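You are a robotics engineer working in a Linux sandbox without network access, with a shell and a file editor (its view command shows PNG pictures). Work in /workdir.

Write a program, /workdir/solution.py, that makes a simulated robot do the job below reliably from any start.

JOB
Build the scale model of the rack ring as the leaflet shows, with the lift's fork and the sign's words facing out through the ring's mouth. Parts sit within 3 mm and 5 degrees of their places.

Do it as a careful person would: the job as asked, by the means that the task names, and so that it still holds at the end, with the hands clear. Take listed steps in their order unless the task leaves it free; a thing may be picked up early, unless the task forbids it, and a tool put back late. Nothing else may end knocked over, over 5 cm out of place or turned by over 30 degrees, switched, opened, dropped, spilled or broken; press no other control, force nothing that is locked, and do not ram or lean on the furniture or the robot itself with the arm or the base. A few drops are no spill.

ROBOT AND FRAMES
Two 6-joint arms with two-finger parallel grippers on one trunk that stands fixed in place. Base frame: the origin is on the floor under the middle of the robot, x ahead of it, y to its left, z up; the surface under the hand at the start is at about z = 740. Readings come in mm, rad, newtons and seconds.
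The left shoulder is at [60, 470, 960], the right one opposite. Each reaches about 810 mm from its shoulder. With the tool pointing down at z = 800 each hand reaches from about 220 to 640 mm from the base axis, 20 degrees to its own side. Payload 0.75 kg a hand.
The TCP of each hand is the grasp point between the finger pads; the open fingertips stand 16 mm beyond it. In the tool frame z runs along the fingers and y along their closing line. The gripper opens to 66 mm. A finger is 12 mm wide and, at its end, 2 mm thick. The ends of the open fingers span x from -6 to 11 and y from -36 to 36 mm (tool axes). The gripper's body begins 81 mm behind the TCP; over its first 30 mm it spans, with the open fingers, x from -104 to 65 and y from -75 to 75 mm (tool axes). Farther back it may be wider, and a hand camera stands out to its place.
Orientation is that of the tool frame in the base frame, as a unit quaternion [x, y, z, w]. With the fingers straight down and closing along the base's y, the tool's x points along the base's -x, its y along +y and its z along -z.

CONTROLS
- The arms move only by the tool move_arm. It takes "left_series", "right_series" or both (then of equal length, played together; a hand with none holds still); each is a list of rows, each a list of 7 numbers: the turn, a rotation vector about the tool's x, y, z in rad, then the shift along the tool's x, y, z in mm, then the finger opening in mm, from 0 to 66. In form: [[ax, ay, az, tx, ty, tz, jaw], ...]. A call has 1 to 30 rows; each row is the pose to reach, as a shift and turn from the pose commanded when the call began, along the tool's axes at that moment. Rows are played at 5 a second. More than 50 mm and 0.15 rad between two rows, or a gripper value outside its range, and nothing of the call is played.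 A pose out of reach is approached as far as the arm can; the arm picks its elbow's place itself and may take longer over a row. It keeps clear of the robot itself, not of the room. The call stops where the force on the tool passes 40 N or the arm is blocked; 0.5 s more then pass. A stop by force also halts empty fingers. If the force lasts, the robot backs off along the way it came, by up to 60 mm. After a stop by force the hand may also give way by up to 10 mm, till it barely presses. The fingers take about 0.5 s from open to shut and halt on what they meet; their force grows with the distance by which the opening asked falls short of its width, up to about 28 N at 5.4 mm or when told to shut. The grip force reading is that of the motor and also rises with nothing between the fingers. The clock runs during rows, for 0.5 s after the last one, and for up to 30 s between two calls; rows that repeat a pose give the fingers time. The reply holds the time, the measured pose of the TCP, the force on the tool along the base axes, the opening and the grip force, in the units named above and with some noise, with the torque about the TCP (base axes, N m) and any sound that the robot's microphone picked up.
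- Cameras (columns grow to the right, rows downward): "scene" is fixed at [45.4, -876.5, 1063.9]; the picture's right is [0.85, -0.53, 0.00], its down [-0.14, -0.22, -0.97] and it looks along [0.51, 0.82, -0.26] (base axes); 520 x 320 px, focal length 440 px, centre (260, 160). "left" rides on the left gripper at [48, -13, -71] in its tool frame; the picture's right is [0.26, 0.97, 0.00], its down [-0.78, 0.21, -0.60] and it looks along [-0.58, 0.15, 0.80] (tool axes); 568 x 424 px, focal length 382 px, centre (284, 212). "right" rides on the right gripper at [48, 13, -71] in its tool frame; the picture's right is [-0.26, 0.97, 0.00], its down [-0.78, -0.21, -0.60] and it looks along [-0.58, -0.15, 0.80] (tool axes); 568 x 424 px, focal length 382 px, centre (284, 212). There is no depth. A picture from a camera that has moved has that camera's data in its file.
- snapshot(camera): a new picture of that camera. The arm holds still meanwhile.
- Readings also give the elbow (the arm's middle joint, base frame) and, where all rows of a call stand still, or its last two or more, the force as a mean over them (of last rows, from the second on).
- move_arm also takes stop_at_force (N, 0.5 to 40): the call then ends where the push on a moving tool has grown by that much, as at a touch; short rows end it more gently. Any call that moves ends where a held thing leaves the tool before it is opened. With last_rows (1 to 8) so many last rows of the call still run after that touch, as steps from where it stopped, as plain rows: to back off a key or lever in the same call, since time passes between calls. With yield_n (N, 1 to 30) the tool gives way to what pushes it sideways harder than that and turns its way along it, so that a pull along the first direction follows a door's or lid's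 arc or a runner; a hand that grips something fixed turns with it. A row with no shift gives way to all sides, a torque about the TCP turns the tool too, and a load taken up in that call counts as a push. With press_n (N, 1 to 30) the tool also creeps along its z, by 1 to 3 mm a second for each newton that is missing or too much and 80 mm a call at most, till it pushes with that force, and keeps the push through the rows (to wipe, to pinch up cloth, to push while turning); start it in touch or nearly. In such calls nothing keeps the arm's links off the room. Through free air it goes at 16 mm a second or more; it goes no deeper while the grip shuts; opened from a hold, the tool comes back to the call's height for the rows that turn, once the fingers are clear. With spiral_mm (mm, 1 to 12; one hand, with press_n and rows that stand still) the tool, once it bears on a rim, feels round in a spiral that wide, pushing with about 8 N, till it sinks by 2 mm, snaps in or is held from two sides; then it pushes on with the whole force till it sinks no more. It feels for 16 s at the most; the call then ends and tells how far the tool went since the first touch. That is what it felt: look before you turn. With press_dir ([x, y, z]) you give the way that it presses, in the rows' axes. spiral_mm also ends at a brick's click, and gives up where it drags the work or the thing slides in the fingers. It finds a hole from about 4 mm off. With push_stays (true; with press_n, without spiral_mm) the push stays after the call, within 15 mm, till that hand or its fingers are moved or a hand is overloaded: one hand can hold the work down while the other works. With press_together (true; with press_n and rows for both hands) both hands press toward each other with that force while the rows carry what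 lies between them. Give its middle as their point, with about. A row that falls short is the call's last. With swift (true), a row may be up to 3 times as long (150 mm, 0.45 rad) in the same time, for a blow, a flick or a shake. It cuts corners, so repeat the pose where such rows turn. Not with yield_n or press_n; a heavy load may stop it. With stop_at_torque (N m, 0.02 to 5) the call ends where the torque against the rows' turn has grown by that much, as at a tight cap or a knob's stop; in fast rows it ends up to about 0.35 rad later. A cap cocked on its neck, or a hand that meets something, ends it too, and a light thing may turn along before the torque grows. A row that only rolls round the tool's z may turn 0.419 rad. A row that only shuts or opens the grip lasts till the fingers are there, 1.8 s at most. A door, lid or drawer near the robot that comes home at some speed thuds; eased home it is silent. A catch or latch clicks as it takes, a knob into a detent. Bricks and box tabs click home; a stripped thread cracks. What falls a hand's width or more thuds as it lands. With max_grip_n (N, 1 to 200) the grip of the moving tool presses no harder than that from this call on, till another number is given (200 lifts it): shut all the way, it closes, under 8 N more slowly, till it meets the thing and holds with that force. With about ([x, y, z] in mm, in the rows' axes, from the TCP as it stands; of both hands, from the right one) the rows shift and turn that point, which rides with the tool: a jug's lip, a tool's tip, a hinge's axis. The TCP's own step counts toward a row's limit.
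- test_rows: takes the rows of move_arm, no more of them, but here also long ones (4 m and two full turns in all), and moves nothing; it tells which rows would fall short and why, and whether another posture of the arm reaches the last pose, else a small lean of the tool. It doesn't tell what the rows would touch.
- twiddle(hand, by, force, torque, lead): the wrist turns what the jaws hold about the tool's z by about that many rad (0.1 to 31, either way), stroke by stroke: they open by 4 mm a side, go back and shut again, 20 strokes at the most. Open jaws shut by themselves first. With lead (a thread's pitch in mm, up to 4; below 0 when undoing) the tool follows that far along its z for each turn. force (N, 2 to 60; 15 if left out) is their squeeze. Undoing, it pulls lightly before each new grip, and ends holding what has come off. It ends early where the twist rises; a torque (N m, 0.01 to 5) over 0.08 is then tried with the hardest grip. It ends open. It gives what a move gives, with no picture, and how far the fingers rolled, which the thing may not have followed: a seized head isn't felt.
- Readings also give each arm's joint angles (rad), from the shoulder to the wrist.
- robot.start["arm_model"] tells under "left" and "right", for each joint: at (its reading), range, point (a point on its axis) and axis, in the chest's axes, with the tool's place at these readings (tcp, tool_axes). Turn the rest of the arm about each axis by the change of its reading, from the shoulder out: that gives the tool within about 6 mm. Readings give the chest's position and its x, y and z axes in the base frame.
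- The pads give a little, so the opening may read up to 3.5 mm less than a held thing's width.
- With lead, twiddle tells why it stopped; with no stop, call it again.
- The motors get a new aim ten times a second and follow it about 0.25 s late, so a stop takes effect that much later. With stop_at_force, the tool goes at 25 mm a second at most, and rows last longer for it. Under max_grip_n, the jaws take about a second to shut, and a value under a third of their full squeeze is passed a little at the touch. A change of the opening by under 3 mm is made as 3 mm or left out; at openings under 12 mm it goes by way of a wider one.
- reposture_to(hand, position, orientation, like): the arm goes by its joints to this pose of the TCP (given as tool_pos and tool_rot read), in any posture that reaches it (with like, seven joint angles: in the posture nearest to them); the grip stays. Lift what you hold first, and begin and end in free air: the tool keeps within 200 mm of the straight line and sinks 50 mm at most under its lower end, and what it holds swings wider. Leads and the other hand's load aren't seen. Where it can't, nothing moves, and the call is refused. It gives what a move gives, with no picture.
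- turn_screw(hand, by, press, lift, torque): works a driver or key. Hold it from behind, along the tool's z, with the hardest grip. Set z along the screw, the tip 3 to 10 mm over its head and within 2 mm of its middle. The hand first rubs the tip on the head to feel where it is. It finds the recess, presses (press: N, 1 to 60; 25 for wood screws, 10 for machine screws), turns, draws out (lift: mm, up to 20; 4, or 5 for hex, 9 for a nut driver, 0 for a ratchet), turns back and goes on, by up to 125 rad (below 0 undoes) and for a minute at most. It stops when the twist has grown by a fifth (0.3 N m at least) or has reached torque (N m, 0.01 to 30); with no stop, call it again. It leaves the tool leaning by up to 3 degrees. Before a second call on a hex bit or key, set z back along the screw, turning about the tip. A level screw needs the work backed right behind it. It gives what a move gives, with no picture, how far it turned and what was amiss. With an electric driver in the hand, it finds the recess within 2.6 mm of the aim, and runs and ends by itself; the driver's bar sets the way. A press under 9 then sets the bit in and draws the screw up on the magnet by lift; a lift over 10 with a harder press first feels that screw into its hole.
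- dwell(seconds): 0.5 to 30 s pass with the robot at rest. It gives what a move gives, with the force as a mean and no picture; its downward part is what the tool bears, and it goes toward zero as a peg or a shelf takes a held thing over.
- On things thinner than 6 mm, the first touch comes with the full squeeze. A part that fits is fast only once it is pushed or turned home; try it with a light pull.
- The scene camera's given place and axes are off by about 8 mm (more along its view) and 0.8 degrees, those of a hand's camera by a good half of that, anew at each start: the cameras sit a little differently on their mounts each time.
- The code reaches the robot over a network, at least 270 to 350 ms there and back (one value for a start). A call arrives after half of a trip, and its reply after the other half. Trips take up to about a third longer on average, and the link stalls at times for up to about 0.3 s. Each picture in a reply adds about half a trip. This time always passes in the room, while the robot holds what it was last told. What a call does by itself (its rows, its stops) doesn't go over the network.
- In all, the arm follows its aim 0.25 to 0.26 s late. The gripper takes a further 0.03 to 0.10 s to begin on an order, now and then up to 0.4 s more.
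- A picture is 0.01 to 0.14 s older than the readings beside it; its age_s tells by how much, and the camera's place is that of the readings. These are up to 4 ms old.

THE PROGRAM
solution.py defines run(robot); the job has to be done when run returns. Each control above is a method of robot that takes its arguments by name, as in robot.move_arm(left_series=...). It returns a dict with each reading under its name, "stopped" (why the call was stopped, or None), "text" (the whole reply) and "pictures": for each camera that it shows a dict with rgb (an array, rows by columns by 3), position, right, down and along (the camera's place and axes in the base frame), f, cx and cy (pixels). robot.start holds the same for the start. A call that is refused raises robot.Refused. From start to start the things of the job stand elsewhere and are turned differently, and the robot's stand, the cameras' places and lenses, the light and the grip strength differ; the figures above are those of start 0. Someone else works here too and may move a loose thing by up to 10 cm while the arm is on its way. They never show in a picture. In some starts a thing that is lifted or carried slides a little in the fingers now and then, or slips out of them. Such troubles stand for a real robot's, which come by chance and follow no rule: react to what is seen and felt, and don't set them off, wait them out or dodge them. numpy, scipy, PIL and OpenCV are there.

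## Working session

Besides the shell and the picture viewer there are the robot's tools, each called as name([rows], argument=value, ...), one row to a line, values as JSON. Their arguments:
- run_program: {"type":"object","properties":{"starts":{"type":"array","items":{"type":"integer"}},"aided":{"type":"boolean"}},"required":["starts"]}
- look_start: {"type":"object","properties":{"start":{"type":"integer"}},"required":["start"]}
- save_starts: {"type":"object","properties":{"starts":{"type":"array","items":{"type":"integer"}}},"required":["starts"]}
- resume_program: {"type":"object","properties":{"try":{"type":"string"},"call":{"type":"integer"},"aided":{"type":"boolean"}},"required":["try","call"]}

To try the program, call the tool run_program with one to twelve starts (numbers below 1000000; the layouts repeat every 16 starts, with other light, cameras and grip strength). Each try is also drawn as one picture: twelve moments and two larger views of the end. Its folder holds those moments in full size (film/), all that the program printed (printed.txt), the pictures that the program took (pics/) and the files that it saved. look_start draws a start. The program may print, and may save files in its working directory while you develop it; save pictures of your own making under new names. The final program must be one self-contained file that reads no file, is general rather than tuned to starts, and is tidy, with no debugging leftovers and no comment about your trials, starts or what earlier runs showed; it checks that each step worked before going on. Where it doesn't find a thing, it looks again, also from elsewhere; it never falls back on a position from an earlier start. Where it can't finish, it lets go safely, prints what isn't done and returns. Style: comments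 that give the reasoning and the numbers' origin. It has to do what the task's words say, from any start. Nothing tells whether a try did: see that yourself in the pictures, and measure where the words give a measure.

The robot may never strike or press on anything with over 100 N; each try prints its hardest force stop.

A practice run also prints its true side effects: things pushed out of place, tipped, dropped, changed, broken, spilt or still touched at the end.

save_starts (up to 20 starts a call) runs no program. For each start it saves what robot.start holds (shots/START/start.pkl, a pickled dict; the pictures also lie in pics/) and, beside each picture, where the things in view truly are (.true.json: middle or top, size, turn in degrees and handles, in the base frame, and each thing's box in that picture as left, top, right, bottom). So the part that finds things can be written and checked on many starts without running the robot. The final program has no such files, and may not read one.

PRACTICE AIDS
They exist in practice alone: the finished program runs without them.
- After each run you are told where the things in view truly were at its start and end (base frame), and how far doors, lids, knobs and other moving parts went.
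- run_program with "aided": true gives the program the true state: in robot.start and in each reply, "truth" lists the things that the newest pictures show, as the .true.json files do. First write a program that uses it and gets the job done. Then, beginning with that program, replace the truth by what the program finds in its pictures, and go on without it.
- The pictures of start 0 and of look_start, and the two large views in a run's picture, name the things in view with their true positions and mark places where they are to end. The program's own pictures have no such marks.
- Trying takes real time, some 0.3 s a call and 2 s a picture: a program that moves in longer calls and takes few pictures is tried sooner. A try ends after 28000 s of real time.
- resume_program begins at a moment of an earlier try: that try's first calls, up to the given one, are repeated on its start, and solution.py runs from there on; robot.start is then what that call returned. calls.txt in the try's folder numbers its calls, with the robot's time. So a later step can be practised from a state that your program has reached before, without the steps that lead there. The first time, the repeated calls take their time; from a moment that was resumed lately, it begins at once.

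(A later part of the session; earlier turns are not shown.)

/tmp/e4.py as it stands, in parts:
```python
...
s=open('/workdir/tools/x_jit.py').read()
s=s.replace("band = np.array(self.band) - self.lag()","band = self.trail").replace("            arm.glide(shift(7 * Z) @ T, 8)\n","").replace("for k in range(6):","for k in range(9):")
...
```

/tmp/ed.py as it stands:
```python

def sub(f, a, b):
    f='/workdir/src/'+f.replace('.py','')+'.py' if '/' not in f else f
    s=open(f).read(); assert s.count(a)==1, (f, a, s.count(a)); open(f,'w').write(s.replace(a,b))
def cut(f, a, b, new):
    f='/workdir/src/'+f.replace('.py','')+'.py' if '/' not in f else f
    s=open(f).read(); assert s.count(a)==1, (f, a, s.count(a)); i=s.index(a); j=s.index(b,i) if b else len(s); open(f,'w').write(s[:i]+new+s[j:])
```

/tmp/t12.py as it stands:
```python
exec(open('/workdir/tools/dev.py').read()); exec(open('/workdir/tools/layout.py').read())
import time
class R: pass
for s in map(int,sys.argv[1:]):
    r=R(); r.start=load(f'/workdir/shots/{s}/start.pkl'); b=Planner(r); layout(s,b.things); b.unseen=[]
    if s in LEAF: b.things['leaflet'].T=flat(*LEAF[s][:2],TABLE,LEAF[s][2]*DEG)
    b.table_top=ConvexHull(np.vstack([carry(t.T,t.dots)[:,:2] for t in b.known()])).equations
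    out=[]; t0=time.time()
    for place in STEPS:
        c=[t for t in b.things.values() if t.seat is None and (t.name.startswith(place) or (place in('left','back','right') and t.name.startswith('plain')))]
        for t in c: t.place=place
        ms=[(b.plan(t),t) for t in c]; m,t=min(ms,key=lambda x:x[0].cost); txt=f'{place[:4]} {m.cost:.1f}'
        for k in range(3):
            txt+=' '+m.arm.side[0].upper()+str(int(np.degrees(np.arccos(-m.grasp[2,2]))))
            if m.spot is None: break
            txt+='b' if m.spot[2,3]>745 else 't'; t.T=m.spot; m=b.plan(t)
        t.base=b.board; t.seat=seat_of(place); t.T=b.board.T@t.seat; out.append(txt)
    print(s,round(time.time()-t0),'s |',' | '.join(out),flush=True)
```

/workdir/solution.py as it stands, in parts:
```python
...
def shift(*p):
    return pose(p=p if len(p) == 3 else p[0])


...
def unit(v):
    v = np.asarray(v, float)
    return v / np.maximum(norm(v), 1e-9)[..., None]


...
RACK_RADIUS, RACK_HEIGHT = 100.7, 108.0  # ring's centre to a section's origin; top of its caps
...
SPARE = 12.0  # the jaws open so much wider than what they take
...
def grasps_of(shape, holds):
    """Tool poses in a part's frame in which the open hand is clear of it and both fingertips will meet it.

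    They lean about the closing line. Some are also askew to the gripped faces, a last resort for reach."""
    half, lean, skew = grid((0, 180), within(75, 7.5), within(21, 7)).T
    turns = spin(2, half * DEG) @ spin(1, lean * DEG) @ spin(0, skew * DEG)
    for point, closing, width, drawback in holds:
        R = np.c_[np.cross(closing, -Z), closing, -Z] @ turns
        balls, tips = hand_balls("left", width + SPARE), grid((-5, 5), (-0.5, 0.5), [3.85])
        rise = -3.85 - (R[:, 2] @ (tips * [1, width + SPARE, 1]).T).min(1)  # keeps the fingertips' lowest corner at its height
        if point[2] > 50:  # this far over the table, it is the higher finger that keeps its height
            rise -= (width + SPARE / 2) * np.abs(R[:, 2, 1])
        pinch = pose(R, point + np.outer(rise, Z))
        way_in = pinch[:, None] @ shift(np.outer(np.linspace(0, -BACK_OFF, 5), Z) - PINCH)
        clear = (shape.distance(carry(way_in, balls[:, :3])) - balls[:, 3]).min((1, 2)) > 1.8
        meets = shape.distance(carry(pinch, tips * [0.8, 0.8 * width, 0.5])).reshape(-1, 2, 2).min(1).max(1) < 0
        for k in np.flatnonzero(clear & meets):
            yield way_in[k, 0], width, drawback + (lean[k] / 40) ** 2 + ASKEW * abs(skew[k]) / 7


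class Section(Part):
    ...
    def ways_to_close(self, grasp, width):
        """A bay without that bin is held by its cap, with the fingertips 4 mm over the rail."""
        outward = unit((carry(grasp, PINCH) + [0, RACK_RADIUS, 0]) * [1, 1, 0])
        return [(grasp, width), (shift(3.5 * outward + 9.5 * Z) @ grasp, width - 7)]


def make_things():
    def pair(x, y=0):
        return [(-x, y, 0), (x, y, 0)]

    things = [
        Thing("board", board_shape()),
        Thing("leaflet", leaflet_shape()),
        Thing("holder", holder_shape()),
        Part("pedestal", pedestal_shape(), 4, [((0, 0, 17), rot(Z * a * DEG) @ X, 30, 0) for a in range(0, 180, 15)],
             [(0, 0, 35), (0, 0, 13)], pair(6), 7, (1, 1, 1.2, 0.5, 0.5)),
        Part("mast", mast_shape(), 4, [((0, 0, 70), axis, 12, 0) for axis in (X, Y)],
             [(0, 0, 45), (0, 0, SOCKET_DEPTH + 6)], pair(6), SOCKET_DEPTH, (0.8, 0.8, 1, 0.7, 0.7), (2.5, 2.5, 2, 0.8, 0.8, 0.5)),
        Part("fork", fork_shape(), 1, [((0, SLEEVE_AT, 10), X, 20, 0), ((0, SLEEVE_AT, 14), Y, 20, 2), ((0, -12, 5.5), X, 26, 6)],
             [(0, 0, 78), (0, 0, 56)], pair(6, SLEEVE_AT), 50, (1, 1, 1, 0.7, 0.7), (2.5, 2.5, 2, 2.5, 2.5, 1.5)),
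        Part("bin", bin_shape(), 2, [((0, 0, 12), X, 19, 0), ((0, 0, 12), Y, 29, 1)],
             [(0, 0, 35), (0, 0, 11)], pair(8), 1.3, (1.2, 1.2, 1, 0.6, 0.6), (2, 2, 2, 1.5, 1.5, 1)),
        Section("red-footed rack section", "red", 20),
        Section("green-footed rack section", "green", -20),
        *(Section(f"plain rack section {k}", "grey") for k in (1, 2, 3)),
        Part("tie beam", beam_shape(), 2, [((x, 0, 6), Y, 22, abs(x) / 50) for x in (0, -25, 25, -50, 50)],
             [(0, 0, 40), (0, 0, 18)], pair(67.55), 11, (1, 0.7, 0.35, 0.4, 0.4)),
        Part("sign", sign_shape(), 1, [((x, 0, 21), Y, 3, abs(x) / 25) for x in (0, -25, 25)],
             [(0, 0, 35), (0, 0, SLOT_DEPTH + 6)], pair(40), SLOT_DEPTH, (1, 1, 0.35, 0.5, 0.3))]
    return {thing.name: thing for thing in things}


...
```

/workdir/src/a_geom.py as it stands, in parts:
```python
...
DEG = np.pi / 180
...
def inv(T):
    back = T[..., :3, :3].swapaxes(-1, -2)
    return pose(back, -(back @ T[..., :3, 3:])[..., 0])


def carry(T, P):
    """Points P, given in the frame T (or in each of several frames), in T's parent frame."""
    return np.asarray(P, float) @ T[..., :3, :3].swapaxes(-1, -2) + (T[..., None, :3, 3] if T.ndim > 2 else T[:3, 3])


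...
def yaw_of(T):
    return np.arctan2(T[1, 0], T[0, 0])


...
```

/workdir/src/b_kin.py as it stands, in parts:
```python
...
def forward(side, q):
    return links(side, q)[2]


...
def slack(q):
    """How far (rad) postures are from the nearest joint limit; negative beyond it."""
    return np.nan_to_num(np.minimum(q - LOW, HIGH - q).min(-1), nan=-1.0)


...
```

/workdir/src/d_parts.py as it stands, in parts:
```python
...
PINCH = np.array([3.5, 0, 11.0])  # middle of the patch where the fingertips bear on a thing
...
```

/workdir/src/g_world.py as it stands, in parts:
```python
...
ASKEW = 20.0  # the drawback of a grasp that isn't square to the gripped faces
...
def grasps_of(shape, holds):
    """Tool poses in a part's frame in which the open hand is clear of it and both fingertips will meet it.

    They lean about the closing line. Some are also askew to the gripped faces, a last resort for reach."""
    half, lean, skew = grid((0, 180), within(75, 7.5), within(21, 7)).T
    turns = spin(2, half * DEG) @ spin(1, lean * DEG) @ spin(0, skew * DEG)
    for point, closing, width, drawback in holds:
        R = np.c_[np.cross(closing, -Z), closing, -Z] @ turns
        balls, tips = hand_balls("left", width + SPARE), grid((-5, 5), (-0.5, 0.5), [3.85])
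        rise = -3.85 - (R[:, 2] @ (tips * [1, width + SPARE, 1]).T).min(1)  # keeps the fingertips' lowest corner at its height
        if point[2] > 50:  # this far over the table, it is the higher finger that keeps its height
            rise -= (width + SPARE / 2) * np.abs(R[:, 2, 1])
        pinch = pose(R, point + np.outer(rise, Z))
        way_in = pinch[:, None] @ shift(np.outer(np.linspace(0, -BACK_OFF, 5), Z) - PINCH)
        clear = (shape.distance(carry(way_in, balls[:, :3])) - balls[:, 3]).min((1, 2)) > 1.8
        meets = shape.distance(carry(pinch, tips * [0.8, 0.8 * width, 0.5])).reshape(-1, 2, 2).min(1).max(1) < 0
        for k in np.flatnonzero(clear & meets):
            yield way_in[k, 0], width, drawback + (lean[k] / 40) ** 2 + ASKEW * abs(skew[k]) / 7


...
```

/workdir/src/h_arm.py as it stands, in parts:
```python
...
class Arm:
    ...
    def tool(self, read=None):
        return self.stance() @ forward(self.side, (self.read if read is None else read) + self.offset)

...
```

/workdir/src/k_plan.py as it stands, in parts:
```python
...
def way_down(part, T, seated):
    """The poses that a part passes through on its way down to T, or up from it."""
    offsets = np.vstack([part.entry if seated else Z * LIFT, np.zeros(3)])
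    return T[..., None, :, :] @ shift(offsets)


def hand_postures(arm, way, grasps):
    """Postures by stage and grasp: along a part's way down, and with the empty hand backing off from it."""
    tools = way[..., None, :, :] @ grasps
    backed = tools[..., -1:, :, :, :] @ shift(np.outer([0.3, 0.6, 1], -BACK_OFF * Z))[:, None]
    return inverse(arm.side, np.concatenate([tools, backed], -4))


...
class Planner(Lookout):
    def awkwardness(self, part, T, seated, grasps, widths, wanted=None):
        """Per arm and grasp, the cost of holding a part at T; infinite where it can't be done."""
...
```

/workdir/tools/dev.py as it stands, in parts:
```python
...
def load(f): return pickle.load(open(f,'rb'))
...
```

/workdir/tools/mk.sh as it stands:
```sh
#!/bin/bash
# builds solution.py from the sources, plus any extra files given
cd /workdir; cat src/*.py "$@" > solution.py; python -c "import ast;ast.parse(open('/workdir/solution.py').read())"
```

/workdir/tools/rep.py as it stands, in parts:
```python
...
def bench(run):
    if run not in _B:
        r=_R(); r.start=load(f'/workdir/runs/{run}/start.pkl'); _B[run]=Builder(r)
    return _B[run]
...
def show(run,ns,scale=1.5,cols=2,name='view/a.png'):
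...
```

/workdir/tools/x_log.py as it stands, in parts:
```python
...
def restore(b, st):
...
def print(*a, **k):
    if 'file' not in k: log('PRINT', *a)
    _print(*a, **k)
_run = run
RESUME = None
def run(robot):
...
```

```bash
cd /workdir; export OMP_NUM_THREADS=1 OPENBLAS_NUM_THREADS=1; cat > /tmp/t51.py <<'EOF'
exec(open('/workdir/tools/rep.py').read().split("if __name__")[0])
b=bench('033_start24'); restore(b,load('/workdir/runs/033_start24/cp_516_left.pkl'))
part=[t for t in b.things.values() if t.name.startswith('plain') and not t.base][0]; part.place='left'
print(part.T[:3,3], yaw_of(part.T)/DEG, len(part.grasps), (part.drawbacks>=ASKEW).sum())
c=b.awkwardness(part,part.T,False,part.grasps,part.widths)
for k,g in zip(*np.nonzero(np.isfinite(c))):
    G=part.grasps[g]; print(k,'%.1f %.1f'%(c[k,g],part.drawbacks[g]),carry(G,PINCH),'yz %.2f'%G[2,1],'z',G[:3,2])
print('reach only')
Q=hand_postures(b.arms[0],way_down(part,part.T,False),part.grasps); s=slack(Q).min(0)
for g in np.argsort(-s)[:8]: G=part.grasps[g]; print('%.2f %.1f'%(s[g],part.drawbacks[g]),carry(G,PINCH),'yz %.2f'%G[2,1],'z',G[:3,2], slack(Q)[:,g])
EOF
python /tmp/t51.py; sed -i 's/if point\[2\] > 50:/if point[2] > 500:/' src/g_world.py; python /tmp/t51.py;  sed -i 's/if point\[2\] > 500:/if point[2] > 50:/' src/g_world.py; grep "PICK\|grip" runs/033_start24/log.txt | tail -4; cat src/b_kin.py | sed -n 1,94p
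```

```text
[732.5  232.12 740.51] -93.05205652954581 357 261
0 5.1 44.5 [-34.78  -5.13  95.96] yz 0.06 z [ 0.8   0.55 -0.25]
reach only
0.02 44.5 [-34.78  -5.13  95.96] yz 0.06 z [ 0.8   0.55 -0.25] [0.11 0.02 0.06 0.11 0.16]
0.00 44.5 [-34.78  -5.13  95.96] yz -0.06 z [ 0.8   0.55 -0.25] [0.1  0.   0.05 0.09 0.14]
-0.05 23.2 [-34.78  -5.13  96.43] yz 0.06 z [ 0.77  0.41 -0.5 ] [ 0.02 -0.05  0.02  0.07  0.13]
-0.05 23.2 [-34.78  -5.13  96.43] yz -0.06 z [ 0.77  0.41 -0.5 ] [ 0.02 -0.05  0.01  0.07  0.13]
-0.06 22.7 [-34.78  -5.13  96.28] yz -0.07 z [ 0.7   0.38 -0.6 ] [-0.05 -0.06  0.01  0.07  0.14]
-0.07 23.8 [-34.78  -5.13  96.5 ] yz 0.05 z [ 0.82  0.43 -0.38] [ 0.02 -0.07 -0.01  0.04  0.1 ]
-0.07 23.8 [-34.78  -5.13  96.5 ] yz -0.05 z [ 0.82  0.43 -0.38] [ 0.01 -0.07 -0.01  0.03  0.09]
-0.10 24.5 [-34.78  -5.13  96.47] yz 0.03 z [ 0.86  0.44 -0.26] [-0.01 -0.1  -0.05 -0.    0.05]
[732.5  232.12 740.51] -93.05205652954581 587 491
0 3.1 44.5 [-34.78  -5.13  98.31] yz 0.06 z [ 0.8   0.55 -0.25]
0 1.3 42.7 [-34.78  -5.13 100.59] yz 0.15 z [ 0.64  0.49 -0.59]
0 0.5 62.3 [-34.78  -5.13 102.73] yz 0.25 z [ 0.5   0.56 -0.66]
0 1.8 42.3 [-34.78  -5.13 101.04] yz 0.17 z [ 0.56  0.46 -0.69]
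0 0.8 61.9 [-34.78  -5.13 103.21] yz 0.28 z [ 0.41  0.53 -0.74]
0 2.1 61.6 [-34.78  -5.13 103.5 ] yz 0.31 z [ 0.32  0.5  -0.81]
0 1.4 61.6 [-34.78  -5.13 103.5 ] yz -0.31 z [ 0.32  0.5  -0.81]
0 11.9 41.9 [-34.78  -5.13 101.32] yz -0.19 z [ 0.47  0.43 -0.77]
0 0.7 61.9 [-34.78  -5.13 103.21] yz -0.28 z [ 0.41  0.53 -0.74]
0 1.6 42.3 [-34.78  -5.13 101.04] yz -0.17 z [ 0.56  0.46 -0.69]
0 1.2 42.7 [-34.78  -5.13 100.59] yz -0.15 z [ 0.64  0.49 -0.59]
reach only
0.19 62.3 [-34.78  -5.13 102.73] yz 0.25 z [ 0.5   0.56 -0.66] [0.25 0.19 0.25 0.31 0.38]
0.17 61.9 [-34.78  -5.13 103.21] yz -0.28 z [ 0.41  0.53 -0.74] [0.23 0.17 0.24 0.3  0.37]
0.17 61.9 [-34.78  -5.13 103.21] yz 0.28 z [ 0.41  0.53 -0.74] [0.21 0.17 0.23 0.29 0.37]
0.13 61.6 [-34.78  -5.13 103.5 ] yz -0.31 z [ 0.32  0.5  -0.81] [0.13 0.13 0.2  0.26 0.34]
0.10 42.7 [-34.78  -5.13 100.59] yz -0.15 z [ 0.64  0.49 -0.59] [0.16 0.1  0.16 0.21 0.28]
0.10 42.7 [-34.78  -5.13 100.59] yz 0.15 z [ 0.64  0.49 -0.59] [0.16 0.1  0.16 0.21 0.28]
0.09 42.3 [-34.78  -5.13 101.04] yz -0.17 z [ 0.56  0.46 -0.69] [0.14 0.09 0.15 0.21 0.28]
0.08 42.3 [-34.78  -5.13 101.04] yz 0.17 z [ 0.56  0.46 -0.69] [0.13 0.08 0.15 0.21 0.28]
[516 840s] PICK plain rack section 3 left cost 49.8 lean 47 at [732.5  232.12 740.51] spot [480. 200. 740.]
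[530 870s]   grip [37.4 31.4 25.4  0.   0. ] width 23.7 force 28.3 moved [-0.09  0.26  0.11 -0.29 -0.09 -0.03]
[531 872s]   grip [31.4 43.4 43.4] width 43.9 force 0.0 moved [ 0.07  0.03 -0.09 -0.26 -0.14  0.02]
[544 887s]   grip [30.4 24.4 18.4  0.   0. ] width 23.3 force 27.7 moved [-0.04  0.02  0.05  0.07 -0.09  0.28]
# ======================================================================================
# Kinematics of the arms, for many postures at once (lengths as in robot.start["arm_model"])
# ======================================================================================

SHOULDER = {"left": np.array([60, 470, 960.0]), "right": np.array([60, -470, 960.0])}
SENSE = {"left": -1, "right": 1}  # the left arm counts its three roll joints the other way
UPPER_ARM, FOREARM, WRIST_TO_TCP = np.array([59.55, 0, 300]), 300.0, 199.7
FLANGE_TO_TOOL = np.array([[0, 0, 1], [0, 1, 0], [-1, 0, 0.0]])
# The joint ranges, drawn in so that sag and offsets never push a command past a limit. Elbow and
# wrist pitch also keep away from the stretched postures, where small tool moves need large turns.
LOW = np.array([-2.9, -1.6, 0.5, -2.85, 0.25, -2.88])
HIGH = np.array([2.9, 1.16, 2.7, 2.85, 2.03, 2.88])


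def spin(axis, angle):
    R = np.zeros(np.shape(angle) + (3, 3))
    i, j = (axis + 1) % 3, (axis + 2) % 3
    R[..., axis, axis] = 1
    R[..., i, i] = R[..., j, j] = np.cos(angle)
    R[..., j, i] = np.sin(angle)
    R[..., i, j] = -R[..., j, i]
    return R


def links(side, q):
    """Each joint's axis, a point on it, and the tool's pose."""
    g, q = SENSE[side], np.asarray(q, float)
    base = spin(2, g * q[..., 0])
    upper = base @ spin(1, q[..., 1])
    fore = upper @ spin(1, q[..., 2] - np.pi / 2)
    rolled = fore @ spin(0, g * q[..., 3])
    hand = rolled @ spin(1, q[..., 4]) @ spin(0, g * q[..., 5])
    elbow = SHOULDER[side] + upper @ UPPER_ARM
    wrist = elbow + FOREARM * fore[..., 0]
    shoulder = np.broadcast_to(SHOULDER[side], elbow.shape)
    axes = [g * base[..., 2], base[..., 1], base[..., 1], g * fore[..., 0], rolled[..., 1], g * hand[..., 0]]
    return (np.stack(axes, -2), np.stack([shoulder, shoulder, elbow, wrist, wrist, wrist], -2),
            pose(hand @ FLANGE_TO_TOOL, wrist + WRIST_TO_TCP * hand[..., 0]))


def forward(side, q):
    return links(side, q)[2]


def jacobian(side, q, point=(0, 0, 0)):
    """The tool's turn, and the shift of a point of it (as in nudged), per rad of each joint."""
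    axes, points, T = links(side, q)
    return np.c_[axes, np.cross(axes, carry(T, point) - points)].T


def wrist_of(T):
    return T[..., :3, 3] - WRIST_TO_TCP * T[..., :3, 2]


def inverse(side, T):
    """Joint angles for tool poses, elbow up and wrist not flipped; nan where they are too far."""
    g, w = SENSE[side], wrist_of(T) - SHOULDER[side]
    upper, crook = norm(UPPER_ARM), np.arctan2(UPPER_ARM[0], UPPER_ARM[2])
    bend = (norm(w) ** 2 - upper ** 2 - FOREARM ** 2) / (2 * upper * FOREARM)
    bend = np.arccos(np.where(np.abs(bend) <= 1, bend, np.nan))
    heading = np.arctan2(w[..., 1], w[..., 0])
    lean = np.arctan2(norm(w[..., :2]), w[..., 2]) - np.arctan2(FOREARM * np.sin(bend), upper + FOREARM * np.cos(bend))
    M = (spin(2, heading) @ spin(1, lean + bend - np.pi / 2)).swapaxes(-1, -2) @ T[..., :3, :3] @ FLANGE_TO_TOOL.T
    return np.stack([g * heading, lean - crook, bend + crook, g * np.arctan2(M[..., 1, 0], -M[..., 2, 0]),
                     np.arccos(M[..., 0, 0].clip(-1, 1)), g * np.arctan2(M[..., 0, 1], M[..., 0, 2])], -1)


def slack(q):
    """How far (rad) postures are from the nearest joint limit; negative beyond it."""
    return np.nan_to_num(np.minimum(q - LOW, HIGH - q).min(-1), nan=-1.0)


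def joints_read(side, reply):
    """The joint angles, sharpened by the tool's and elbow's positions, which have finer digits."""
    coarse = np.array(reply[side + "_joint angles"])[[0, 1, 3, 4, 5, 6]]
    axes, points, T = links(side, coarse)
    read = pose(Rotation.from_quat(reply[side + "_tool_rot"]).as_matrix(), reply[side + "_tool_pos"])
    elbow = np.cross(axes, points[2] - points).T * [1, 1, 0, 0, 0, 0]
    A = np.vstack([np.eye(6), jacobian(side, coarse), elbow])
    b = np.r_[np.zeros(6), gap(read, T), reply[side + "_elbow"] - points[2]]
    noise = np.repeat([4e-4, 4e-4, 8e-4, 0.1, 0.2], 3)
    return coarse + np.linalg.lstsq(A / noise[:, None], b / noise, rcond=None)[0]


def gravity(side, q):
    """The torque (N m) that the arm's own weight puts on each joint; masses as usual for such an arm."""
    axes, points, T = links(side, q)
    shoulder, elbow, wrist = points[1:4]
    weights = [(1, 7.8, 0.3 * shoulder + 0.7 * elbow), (2, 7.2, 0.4 * elbow + 0.6 * wrist),
               (4, 1.2, carry(T, [0, 0, -155])), (5, 5.9, carry(T, [-12, 0, -95]))]
    return sum((np.arange(6) <= last) * (np.cross(at - points, -Z * newtons) * axes).sum(1)
               for last, newtons, at in weights) / 1000
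```

```bash
cd /workdir; export OMP_NUM_THREADS=1 OPENBLAS_NUM_THREADS=1; cat > /tmp/e1.py <<'EOF'
exec(open('/tmp/ed.py').read())
sub('g_world', """        if point[2] > 50:  # this far over the table, it is the higher finger that keeps its height
            rise -= (width + SPARE / 2) * np.abs(R[:, 2, 1])
""", "")
cut('g_world', '        """A bay without that bin is held by its cap', "\n\ndef make_things", '''        """A bay without that bin is held by its cap, with the higher fingertip 4 mm over the rail."""
        outward = unit((carry(grasp, PINCH) + [0, RACK_RADIUS, 0]) * [1, 1, 0])
        rise = max(9.5 - (width + SPARE / 2) * abs(grasp[2, 1]), 0)
        return [(grasp, width), (shift(3.5 * outward + rise * Z) @ grasp, width - 7)]
''')
EOF
python /tmp/e1.py; timeout 500 python /tmp/t12.py 8 | cut -c1-250; tools/mk.sh tools/x_log.py; sed -i "s#^RESUME = None#RESUME = '/workdir/runs/033_start24/cp_516_left.pkl'#" solution.py
```

```text
8 20 s | pede 0.8 R29 | mast 1.3 R29 | fork 3.4 R29 | bin 2.8 R29 | righ 4.7 R52 | back 5.3 L52 | left 50.0 L46t L29 | red 0.9 L7 | gree 0.4 R0 | tie  29.2 R7t R22 | sign 2.0 R29
```

resume_program(try="033_start24", call=516, aided=true)

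```text
start 24: the program ran to its end; ended at 1293 s after 184 calls; force stops 0; side effects: ring section3 broken; picture: runs/040_start24/film.png
truly, at the start (base frame, mm): model board middle [487.0, -18.0, 750.0], turned -92.0 degrees; red footed rack section middle [545.0, 445.0, 800.0], turned -159.0 degrees; rack section middle [397.0, 240.0, 794.0], turned -106.0 degrees; rack section middle [546.0, 252.0, 794.0], turned -110.0 degrees; rack section middle [735.0, 231.0, 794.0], turned -93.0 degrees; green footed rack section middle [564.0, -516.0, 800.0], turned 2.0 degrees; model pedestal middle [540.0, -376.0, 753.0], turned 26.0 degrees; model lift mast middle [557.0, -230.0, 788.0], turned -90.0 degrees; model lift fork middle [383.0, -385.0, 749.0], turned -76.0 degrees; model bin middle [484.0, -275.0, 748.0], turned -5.0 degrees; model tie beam middle [674.0, -448.0, 744.0], turned 93.0 degrees; model sign middle [619.0, -230.0, 760.0], turned -90.0 degrees
truly, at the end (base frame, mm): model board middle [487.0, -18.0, 750.0], turned -92.0 degrees; red footed rack section middle [545.0, 445.0, 800.0], turned -159.0 degrees; rack section middle [535.0, -107.0, 806.0], turned -152.0 degrees; rack section middle [587.0, -22.0, 806.0], turned -91.0 degrees; green footed rack section middle [564.0, -516.0, 800.0], turned 2.0 degrees; model pedestal middle [488.0, -18.0, 765.0], turned -2.0 degrees; model lift mast middle [486.0, -18.0, 807.0], turned -2.0 degrees; model lift fork middle [464.0, -17.0, 809.0], turned -92.0 degrees; model bin middle [449.0, -15.0, 809.0], turned -93.0 degrees; model tie beam middle [674.0, -448.0, 744.0], turned 93.0 degrees; model sign middle [619.0, -230.0, 760.0], turned -90.0 degrees
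Trouble: not as expected: plain rack section 3.
Trouble: not as expected: plain rack section 3.
Trouble: not as expected: plain rack section 3.
Trouble: not as expected: plain rack section 3.
Trouble: not as expected: plain rack section 3.
Trouble: not as expected: plain rack section 3.
Trouble: not as expected: plain rack section 3.
Trouble: not as expected: plain rack section 3.
Trouble: not as expected: plain rack section 3.
Trouble: not as expected: plain rack section 3.
Trouble: not as expected: plain rack section 3.
Trouble: the left arm was stopped: stopped in row 18 (left hand): the held thing left the tool; the commanded pose is now the measured one.
Gave up: the plain rack section 3 wasn't found. Not done: left, red, green, tie beam, sign.
```

```bash
cd /workdir; export OMP_NUM_THREADS=1 OPENBLAS_NUM_THREADS=1; grep -v "creep \|slide" runs/040_start24/log.txt | cut -c1-170 | head -48; grep "STOPPED\|HEARD" runs/040_start24/log.txt | cut -c1-500; cat /tmp/t40.py
```

```text
[0 0s] ======== ADVANCE left
[0 0s] PICK plain rack section 3 left cost 49.8 lean 47 at [732.5  232.12 740.51] spot [540. 220. 740.]
[1 858s]   travel left to [701.7  307.93 886.84] miss [ 0.05 -0.53 -0.16  0.96 -0.04  2.24] width 43.7
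[3 859s] m1  plain ra 142/0.82 [-0.06 -0.1  -0.22  0.67  0.52 -1.  ]
[4 862s]   glide miss [ 0.27 -0.18  0.14 -0.17  0.55  1.94]
[6 863s] m2  plain ra 142/0.82 157/0.79 [-0.15 -0.1  -0.01  0.33 -0.29 -0.19]
[7 866s]   glide miss [-0.01 -0.07 -0.15 -0.43 -0.21  2.39]
[8 868s]   glide miss [-0.    0.29  0.01 -0.81 -0.27 -2.24]
[9 869s]   poised [-0.26  0.02  0.09  0.22 -0.53  7.1 ]
[13 873s]   home_in depth 0 True creeps 4 off [-0.62  0.03 -0.13 -0.13 -0.15 -0.04]
[14 876s]   grip [37.4 31.4 25.4  0.   0. ] width 23.5 force 28.1 moved [ 0.06  0.03  0.09  0.02  0.33 -0.27]
[15 878s]   grip [28.5 28.5 28.5] width 28.6 force 0.2 moved [-0.03 -0.33 -0.02  1.12 -0.25  2.2 ]
[16 879s]   glide miss [-0.09 -0.34  0.09  0.74 -0.02  2.66]
[17 880s]   glide miss [ 0.02  0.48 -0.07 -0.94 -0.07 -1.9 ]
[19 881s] m3  plain ra 121/0.83 [-0.03 -0.05  2.66 -2.26 -1.5  -0.03]
[20 884s]   grip [43.4 43.4] width 43.7 force 0.0 moved [-0.07 -0.23 -0.06  0.97  0.01  1.99]
[22 885s] m4  plain ra 144/0.81 [-0.05 -0.01  0.2  -4.31 -2.96  0.09]
[23 888s]   grip [28.5 28.5 28.5] width 28.6 force 0.1 moved [-0.   -0.03 -0.19 -0.09 -0.31  2.08]
[24 889s]   glide miss [ 0.01 -0.09 -0.07  0.3   0.13  0.3 ]
[26 890s] m5  plain ra 124/0.84 [ 0.05 -0.03 -3.73  1.59  2.07  0.06]
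[27 892s]   grip [43.4 43.4] width 43.7 force 0.1 moved [ 0.02  0.19 -0.14 -0.65 -0.28  0.1 ]
[29 894s] m6  plain ra 124/0.83 [ 0.04  0.01 -0.07 -0.04 -0.07 -0.12]
[31 896s] m7  plain ra 135/0.82 [ 0.01  0.02  0.   -0.16 -0.18 -0.12]
[32 898s]   glide miss [-0.03  0.56  0.22 -0.12  0.16 -5.06]
[33 899s]   glide miss [ 0.06  0.04 -0.04  0.45 -0.53  1.85]
[34 900s]   poised [ 0.21 -0.05  0.03  0.9   0.82 11.44]
[39 906s]   home_in depth 0 True creeps 5 off [-0.15 -0.04  0.05  0.09 -2.45 -0.43]
[40 913s]   grip [30.4 24.4 18.4  0.   0. ] width 23.1 force 27.7 moved [-0.05 -0.1  -0.14  0.24 -0.55  3.13]
[41 915s]   glide miss [-0.11  0.51 -0.02 -0.49 -0.38 -5.65]
[43 916s] m8 AMISS ['plain rack section 3'] plain ra 147/0.18 [0. 0. 0. 0. 0. 0.]
[45 919s] m9 AMISS ['plain rack section 3'] plain ra 147/0.17 [0. 0. 0. 0. 0. 0.]
[45 919s] PRINT Trouble: not as expected: plain rack section 3.
[45 919s] ======== ADVANCE left
[45 919s] SET DOWN plain rack section 3 [500. 340. 740.]
[46 927s]   travel left to [504.02 383.85 897.1 ] miss [ 0.18 -0.29  0.36  0.44 -0.74 -0.15] width 23.1
[48 928s] m10 AMISS ['plain rack section 3'] board 0/0.00 [0. 0. 0. 0. 0. 0.] | plain ra 147/0.18 [0. 0. 0. 0. 0. 0.]
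[50 931s] m11 AMISS ['plain rack section 3'] board 0/0.00 [0. 0. 0. 0. 0. 0.] | plain ra 147/0.19 [0. 0. 0. 0. 0. 0.]
[50 931s] PRINT Trouble: not as expected: plain rack section 3.
[50 931s] ======== ADVANCE left
[50 931s] SET DOWN plain rack section 3 [440. 260. 740.]
[51 937s]   travel left to [444.62 305.15 898.35] miss [ 0.01 -0.31  0.31  1.04  0.56  1.1 ] width 23.1
[53 939s] m12 AMISS ['plain rack section 3'] board 20/0.07 [0. 0. 0. 0. 0. 0.] | plain ra 147/0.19 [0. 0. 0. 0. 0. 0.]
[55 942s] m13 AMISS ['plain rack section 3'] board 20/0.07 [0. 0. 0. 0. 0. 0.] | plain ra 147/0.19 [0. 0. 0. 0. 0. 0.]
[55 942s] PRINT Trouble: not as expected: plain rack section 3.
[55 942s] SET DOWN plain rack section 3 [480. 360. 740.]
[57 964s]   travel left to [446.34 330.52 897.44] miss [-0.12 -0.45  0.47  0.39 -0.48  0.19] width 23.1
[59 965s] m14 AMISS ['plain rack section 3'] board 0/0.00 [0. 0. 0. 0. 0. 0.] | plain ra 147/0.17 [0. 0. 0. 0. 0. 0.]
[61 968s] m15 AMISS ['plain rack section 3'] board 0/0.00 [0. 0. 0. 0. 0. 0.] | plain ra 147/0.19 [0. 0. 0. 0. 0. 0.]
[102 1105s] STOPPED move_arm clock: 1105.1
exec(open('/workdir/tools/rep.py').read().replace("__main__","x"))
def crops(items,scale=4,size=420,cols=4):
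    ims=[]
    for run,n in items:
        b,views,doubts,w=replay(run,n); got=[]
        keep=Scene.keep
        def spy(self): got.append(self); keep(self)
        Scene.keep=spy; amiss=b.measure(views,doubts,w); Scene.keep=keep
        sc=got[-1] if got else Scene(b,doubts,w)
        ss=sc.sights(views,doubts); main=w.load or list(doubts)[-1]
        for v in views:
            own=sorted([s for s in ss if s.view is v],key=lambda s:s.thing is not main)
            if not own: continue
            im=draw(own,scale,crop=size); cv2.putText(im,f'{run[4:]} m{n} {v.arm.side}',(5,18),0,0.6,(255,255,0),2); ims.append(im)
    sheet(ims,cols)
if __name__=='__main__': crops([(a.split(':')[0],int(a.split(':')[1])) for a in sys.argv[2:]],float(sys.argv[1]))
```

View /workdir/runs/040_start24/film.png

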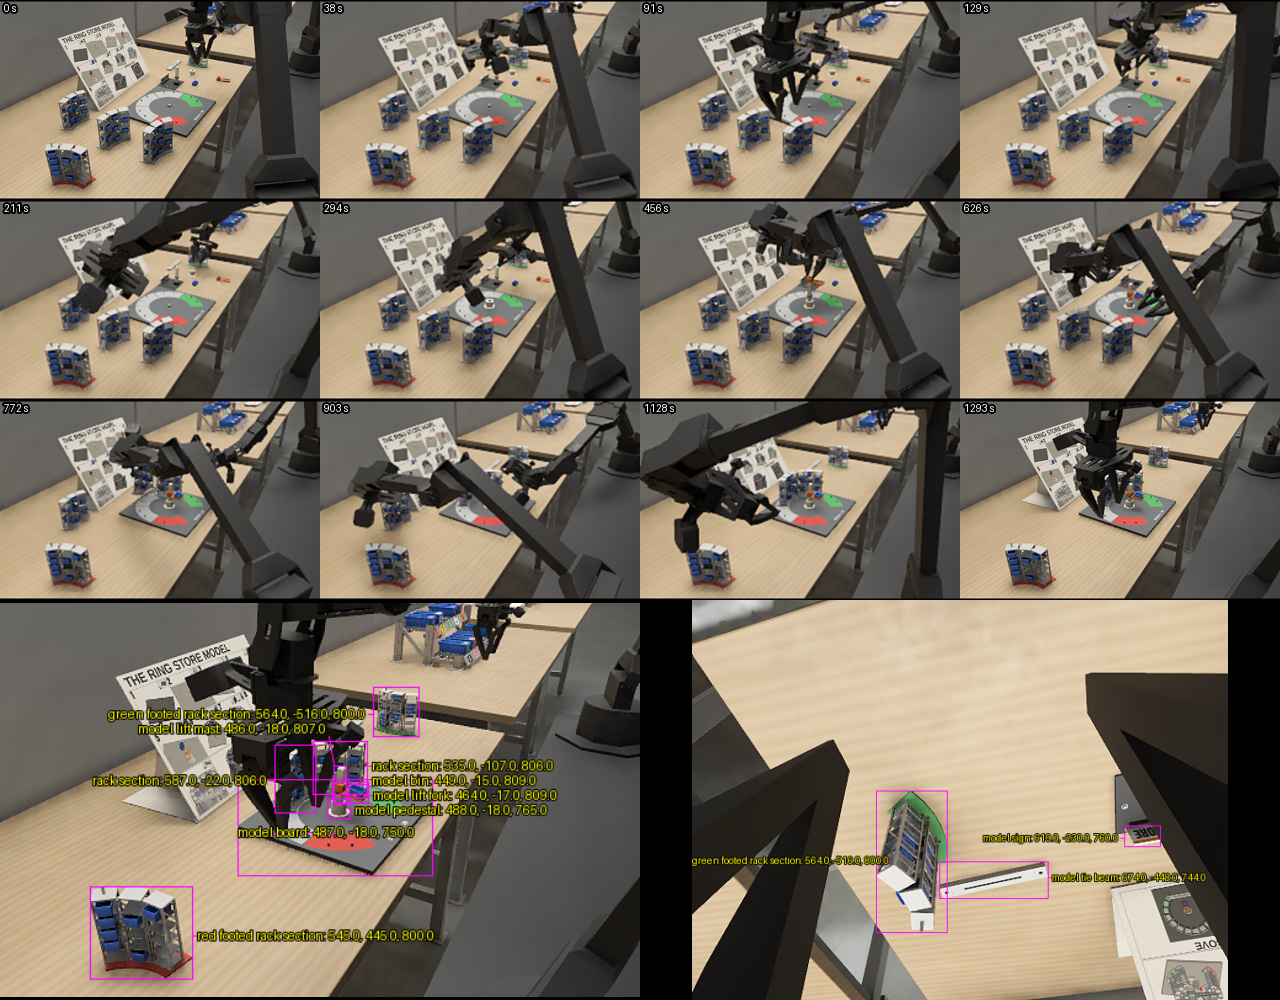

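```bash
cd /workdir; export OMP_NUM_THREADS=1 OPENBLAS_NUM_THREADS=1; cat > /tmp/t52.py <<'EOF'
exec(open('/workdir/tools/rep.py').read().split("if __name__")[0])
run=sys.argv[1]; ns=list(map(int,sys.argv[2:])); show(run,ns,1.0,3)
for n in ns:
    m=load(f'/workdir/runs/{run}/m_{n:03d}.pkl')
    print(n,[(t['name'][:12],t['centre'],t.get('tilt'),t.get('yaw')) for t in m['truth'] if 'rack' in t['name']][:4])
EOF
python /tmp/t52.py 040_start24 3 4 5 7 8 10 | cut -c1-330; grep -A22 "STOPPED" runs/040_start24/log.txt | cut -c1-150 | grep -i "sound\|stopped"; grep -n "HEARD" runs/040_start24/log.txt
```

```text
3 [('red footed r', [545.0, 445.0, 800.0], 0, -159.0), ('rack section', [535.0, -107.0, 806.0], 0, -152.0), ('rack section', [587.0, -22.0, 806.0], 0, -91.0), ('rack section', [732.0, 229.0, 794.0], 0, -91.0)]
4 [('red footed r', [545.0, 445.0, 800.0], 0, -159.0), ('rack section', [535.0, -107.0, 806.0], 0, -152.0), ('rack section', [587.0, -22.0, 806.0], 0, -91.0), ('rack section', [728.0, 226.0, 794.0], 0, -91.0)]
5 [('red footed r', [545.0, 445.0, 800.0], 0, -159.0), ('rack section', [535.0, -107.0, 806.0], 0, -152.0), ('rack section', [587.0, -22.0, 806.0], 0, -91.0), ('rack section', [730.0, 228.0, 794.0], 0, -94.0)]
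7 [('red footed r', [545.0, 445.0, 800.0], 0, -159.0), ('rack section', [535.0, -107.0, 806.0], 0, -152.0), ('rack section', [587.0, -22.0, 806.0], 0, -91.0), ('rack section', [730.0, 228.0, 794.0], 0, -94.0)]
8 [('red footed r', [545.0, 445.0, 800.0], 0, -159.0), ('rack section', [535.0, -107.0, 806.0], 0, -152.0), ('rack section', [587.0, -22.0, 806.0], 0, -91.0), ('rack section', [732.0, 226.0, 835.0], 1, -84.0)]
10 [('red footed r', [545.0, 445.0, 800.0], 0, -159.0), ('rack section', [535.0, -107.0, 806.0], 0, -152.0), ('rack section', [587.0, -22.0, 806.0], 0, -91.0), ('rack section', [507.0, 338.0, 840.0], 1, -95.0)]
[102 1105s] STOPPED move_arm clock: 1105.1
[103 1106s] PRINT Trouble: the left arm was stopped: stopped in row 18 (left hand): the held thing left the tool; the commanded pose is now the measur
```

View /workdir/view/a.png

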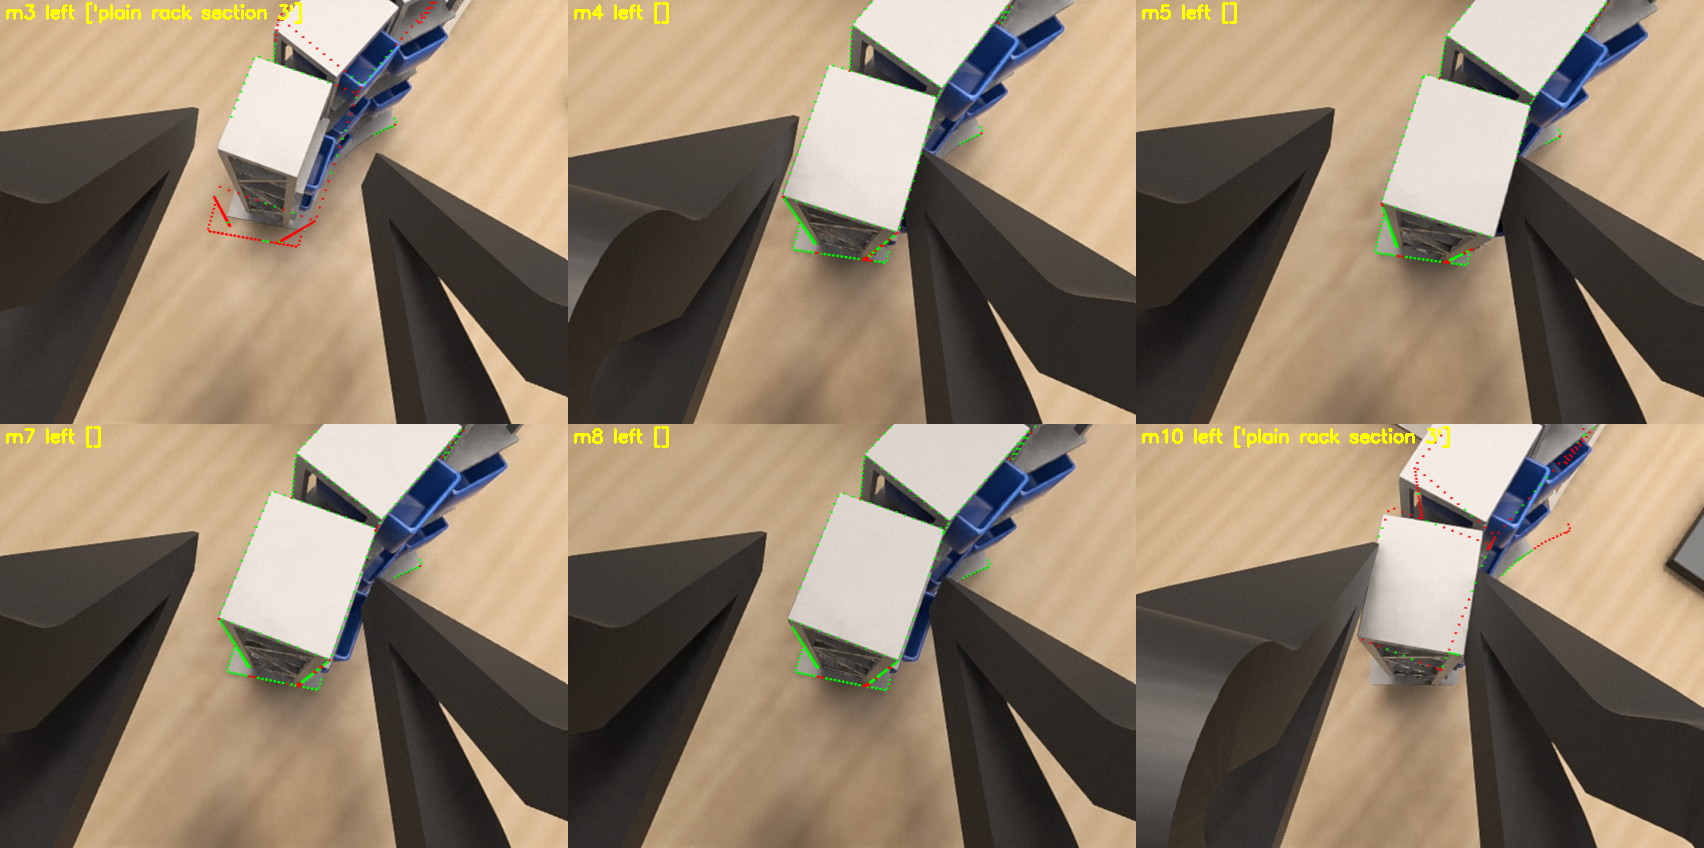

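```bash
cd /workdir; export OMP_NUM_THREADS=1 OPENBLAS_NUM_THREADS=1; grep "travel\|SET DOWN\|STOPPED" runs/040_start24/log.txt | cut -c1-120 | sed -n 2,26p; grep -A30 "STOPPED" runs/040_start24/log.txt | cut -c1-200 | head -14; cat > /tmp/t53.py <<'EOF'
exec(open('/workdir/tools/rep.py').read().split("if __name__")[0])
run='040_start24'
for n in range(8,31,2):
    try: m=load(f'/workdir/runs/{run}/m_{n:03d}.pkl')
    except: break
    b=bench(run); restore(b,m['state']); a=b.arms[0]
    for t in m['truth']:
        if t['name']=='rack section' and t['centre'][2]>815: print(n,carry(inv(a.tool()),np.array(t['centre'])),t['tilt'],'%.0f'%((t['yaw']-yaw_of(a.tool()@shift(0,0,0))/DEG)%360), t['centre'])
S=load(f'/workdir/runs/{run}/sent.pkl')
for s in S:
    if 96<=s[0]<=104 and s[1]=='left': print(s[0],s[2],forward('left',s[4])[:3,3],s[4])
EOF
python /tmp/t53.py; grep -n "^ *\(61[5-9]\|620\)" runs/040_start24/calls.txt | cut -c1-200
```

```text
[45 919s] SET DOWN plain rack section 3 [500. 340. 740.]
[46 927s]   travel left to [504.02 383.85 897.1 ] miss [ 0.18 -0.29  0.36  0.44 -0.74 -0.15] width 23.1
[50 931s] SET DOWN plain rack section 3 [440. 260. 740.]
[51 937s]   travel left to [444.62 305.15 898.35] miss [ 0.01 -0.31  0.31  1.04  0.56  1.1 ] width 23.1
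[55 942s] SET DOWN plain rack section 3 [480. 360. 740.]
[57 964s]   travel left to [446.34 330.52 897.44] miss [-0.12 -0.45  0.47  0.39 -0.48  0.19] width 23.1
[61 968s] SET DOWN plain rack section 3 [500. 300. 740.]
[62 974s]   travel left to [464.74 270.83 898.52] miss [ 0.15  0.14  0.19 -1.21 -0.17  1.28] width 23.1
[66 978s] SET DOWN plain rack section 3 [460. 320. 740.]
[67 984s]   travel left to [426.76 290.9  897.05] miss [-0.06 -0.01  0.35  0.81 -0.1  -0.2 ] width 23.1
[71 988s] SET DOWN plain rack section 3 [520. 280. 740.]
[72 994s]   travel left to [479.86 260.41 897.26] miss [-0.19  0.01  0.04  0.25 -0.39  0.01] width 23.1
[76 998s] SET DOWN plain rack section 3 [440. 260. 740.]
[77 1007s]   travel right to [ 331.4  -399.85 1011.15] miss [-0.39 -0.49 -0.34  1.4  -0.35  1.15] width 65.5
[78 1009s]   travel left to [405.35 231.88 898.01] miss [ 0.03  0.15  0.2  -0.59  0.87  0.76] width 23.1
[82 1013s] SET DOWN plain rack section 3 [440. 280. 740.]
[84 1034s]   travel left to [431.9  325.74 894.53] miss [ 0.38  0.11  0.11 -0.02  1.75 -2.71] width 23.1
[88 1038s] SET DOWN plain rack section 3 [420. 200. 740.]
[89 1046s]   travel left to [444.97 237.86 896.94] miss [ 0.09 -0.    0.05 -0.42  1.04 -0.31] width 22.7
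[93 1051s] SET DOWN plain rack section 3 [380.   0. 752.]
[96 1076s]   travel left to [351.18  34.56 908.72] miss [-0.06 -0.01  0.25  0.18  0.51 -0.53] width 22.7
[100 1082s] SET DOWN plain rack section 3 [500. 340. 740.]
[102 1105s] STOPPED move_arm clock: 1105.1
[104 1109s]   travel left to [ 330.55  399.22 1012.05] miss [-0.11 -0.6  -0.08  0.55 -0.28  2.05] width 0.0
[105 1114s]   travel right to [197.87  84.82 962.99] miss [-0.62  0.   -0.22 -1.12  0.2  -1.88] width 65.5
[102 1105s] STOPPED move_arm clock: 1105.1
left_tool_pos: [319.2, 306.2, 1001.6]
left_tool_rot: [-0.181, 0.908, -0.146, -0.349]
left_contact_force: [1.2, -0.6, 2.2]
left_ft_torque: [0.04, 0.01, -0.09]
left_width: 0.0
left_finger_force: 21.1
left_joint angles: [0.223, 0.148, 0.0, 1.777, 0.55, 1.775, 0.572]
left_elbow: [161.1, 447.1, 1248.1]
right_tool_pos: [330.9, -403.6, 1012.5]
right_tool_rot: [0.023, 1.0, -0.016, 0.008]
right_contact_force: [-0.8, 0.4, 0.2]
right_ft_torque: [-0.02, -0.01, -0.03]
right_width: 65.5
8 [-6.01 20.03 71.27] 1 350 [732.0, 226.0, 835.0]
10 [-7.91 18.86 70.6 ] 1 350 [507.0, 338.0, 840.0]
12 [-8.58 20.18 70.11] 1 350 [445.0, 259.0, 841.0]
14 [-9.18 24.66 69.3 ] 5 350 [481.0, 361.0, 839.0]
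16 [-9.52 24.56 68.26] 5 351 [499.0, 300.0, 841.0]
18 [-9.32 24.59 69.11] 5 351 [461.0, 321.0, 839.0]
20 [-9.66 24.33 69.1 ] 5 350 [521.0, 280.0, 839.0]
22 [-9.93 24.35 68.29] 5 351 [439.0, 261.0, 840.0]
24 [-9.73 23.07 69.47] 5 350 [442.0, 282.0, 836.0]
26 [-9.44 26.32 68.41] 10 351 [418.0, 201.0, 839.0]
28 [-10.87  28.09  67.86] 10 351 [378.0, -2.0, 850.0]
96 61 [344.92  27.65 909.51] [ 1.2   0.38  1.8  -1.12  0.64 -1.74]
98 look [345.07  27.61 909.68] [ 1.2   0.38  1.8  -1.12  0.64 -1.74]
100 look [345.57  27.08 909.95] [ 1.2   0.39  1.79 -1.12  0.64 -1.74]
104 10 [ 332.59  399.66 1011.92] [ 0.28 -0.26  2.01 -0.04  1.37  0.27]
615:615 1081.5 s dwell
616:616 1081.8 s snapshot
617:617 1100.6 s move_arm
618:618 1105.1 s move_arm
619:619 1106.2 s reposture_to
620:620 1109.0 s move_arm
```

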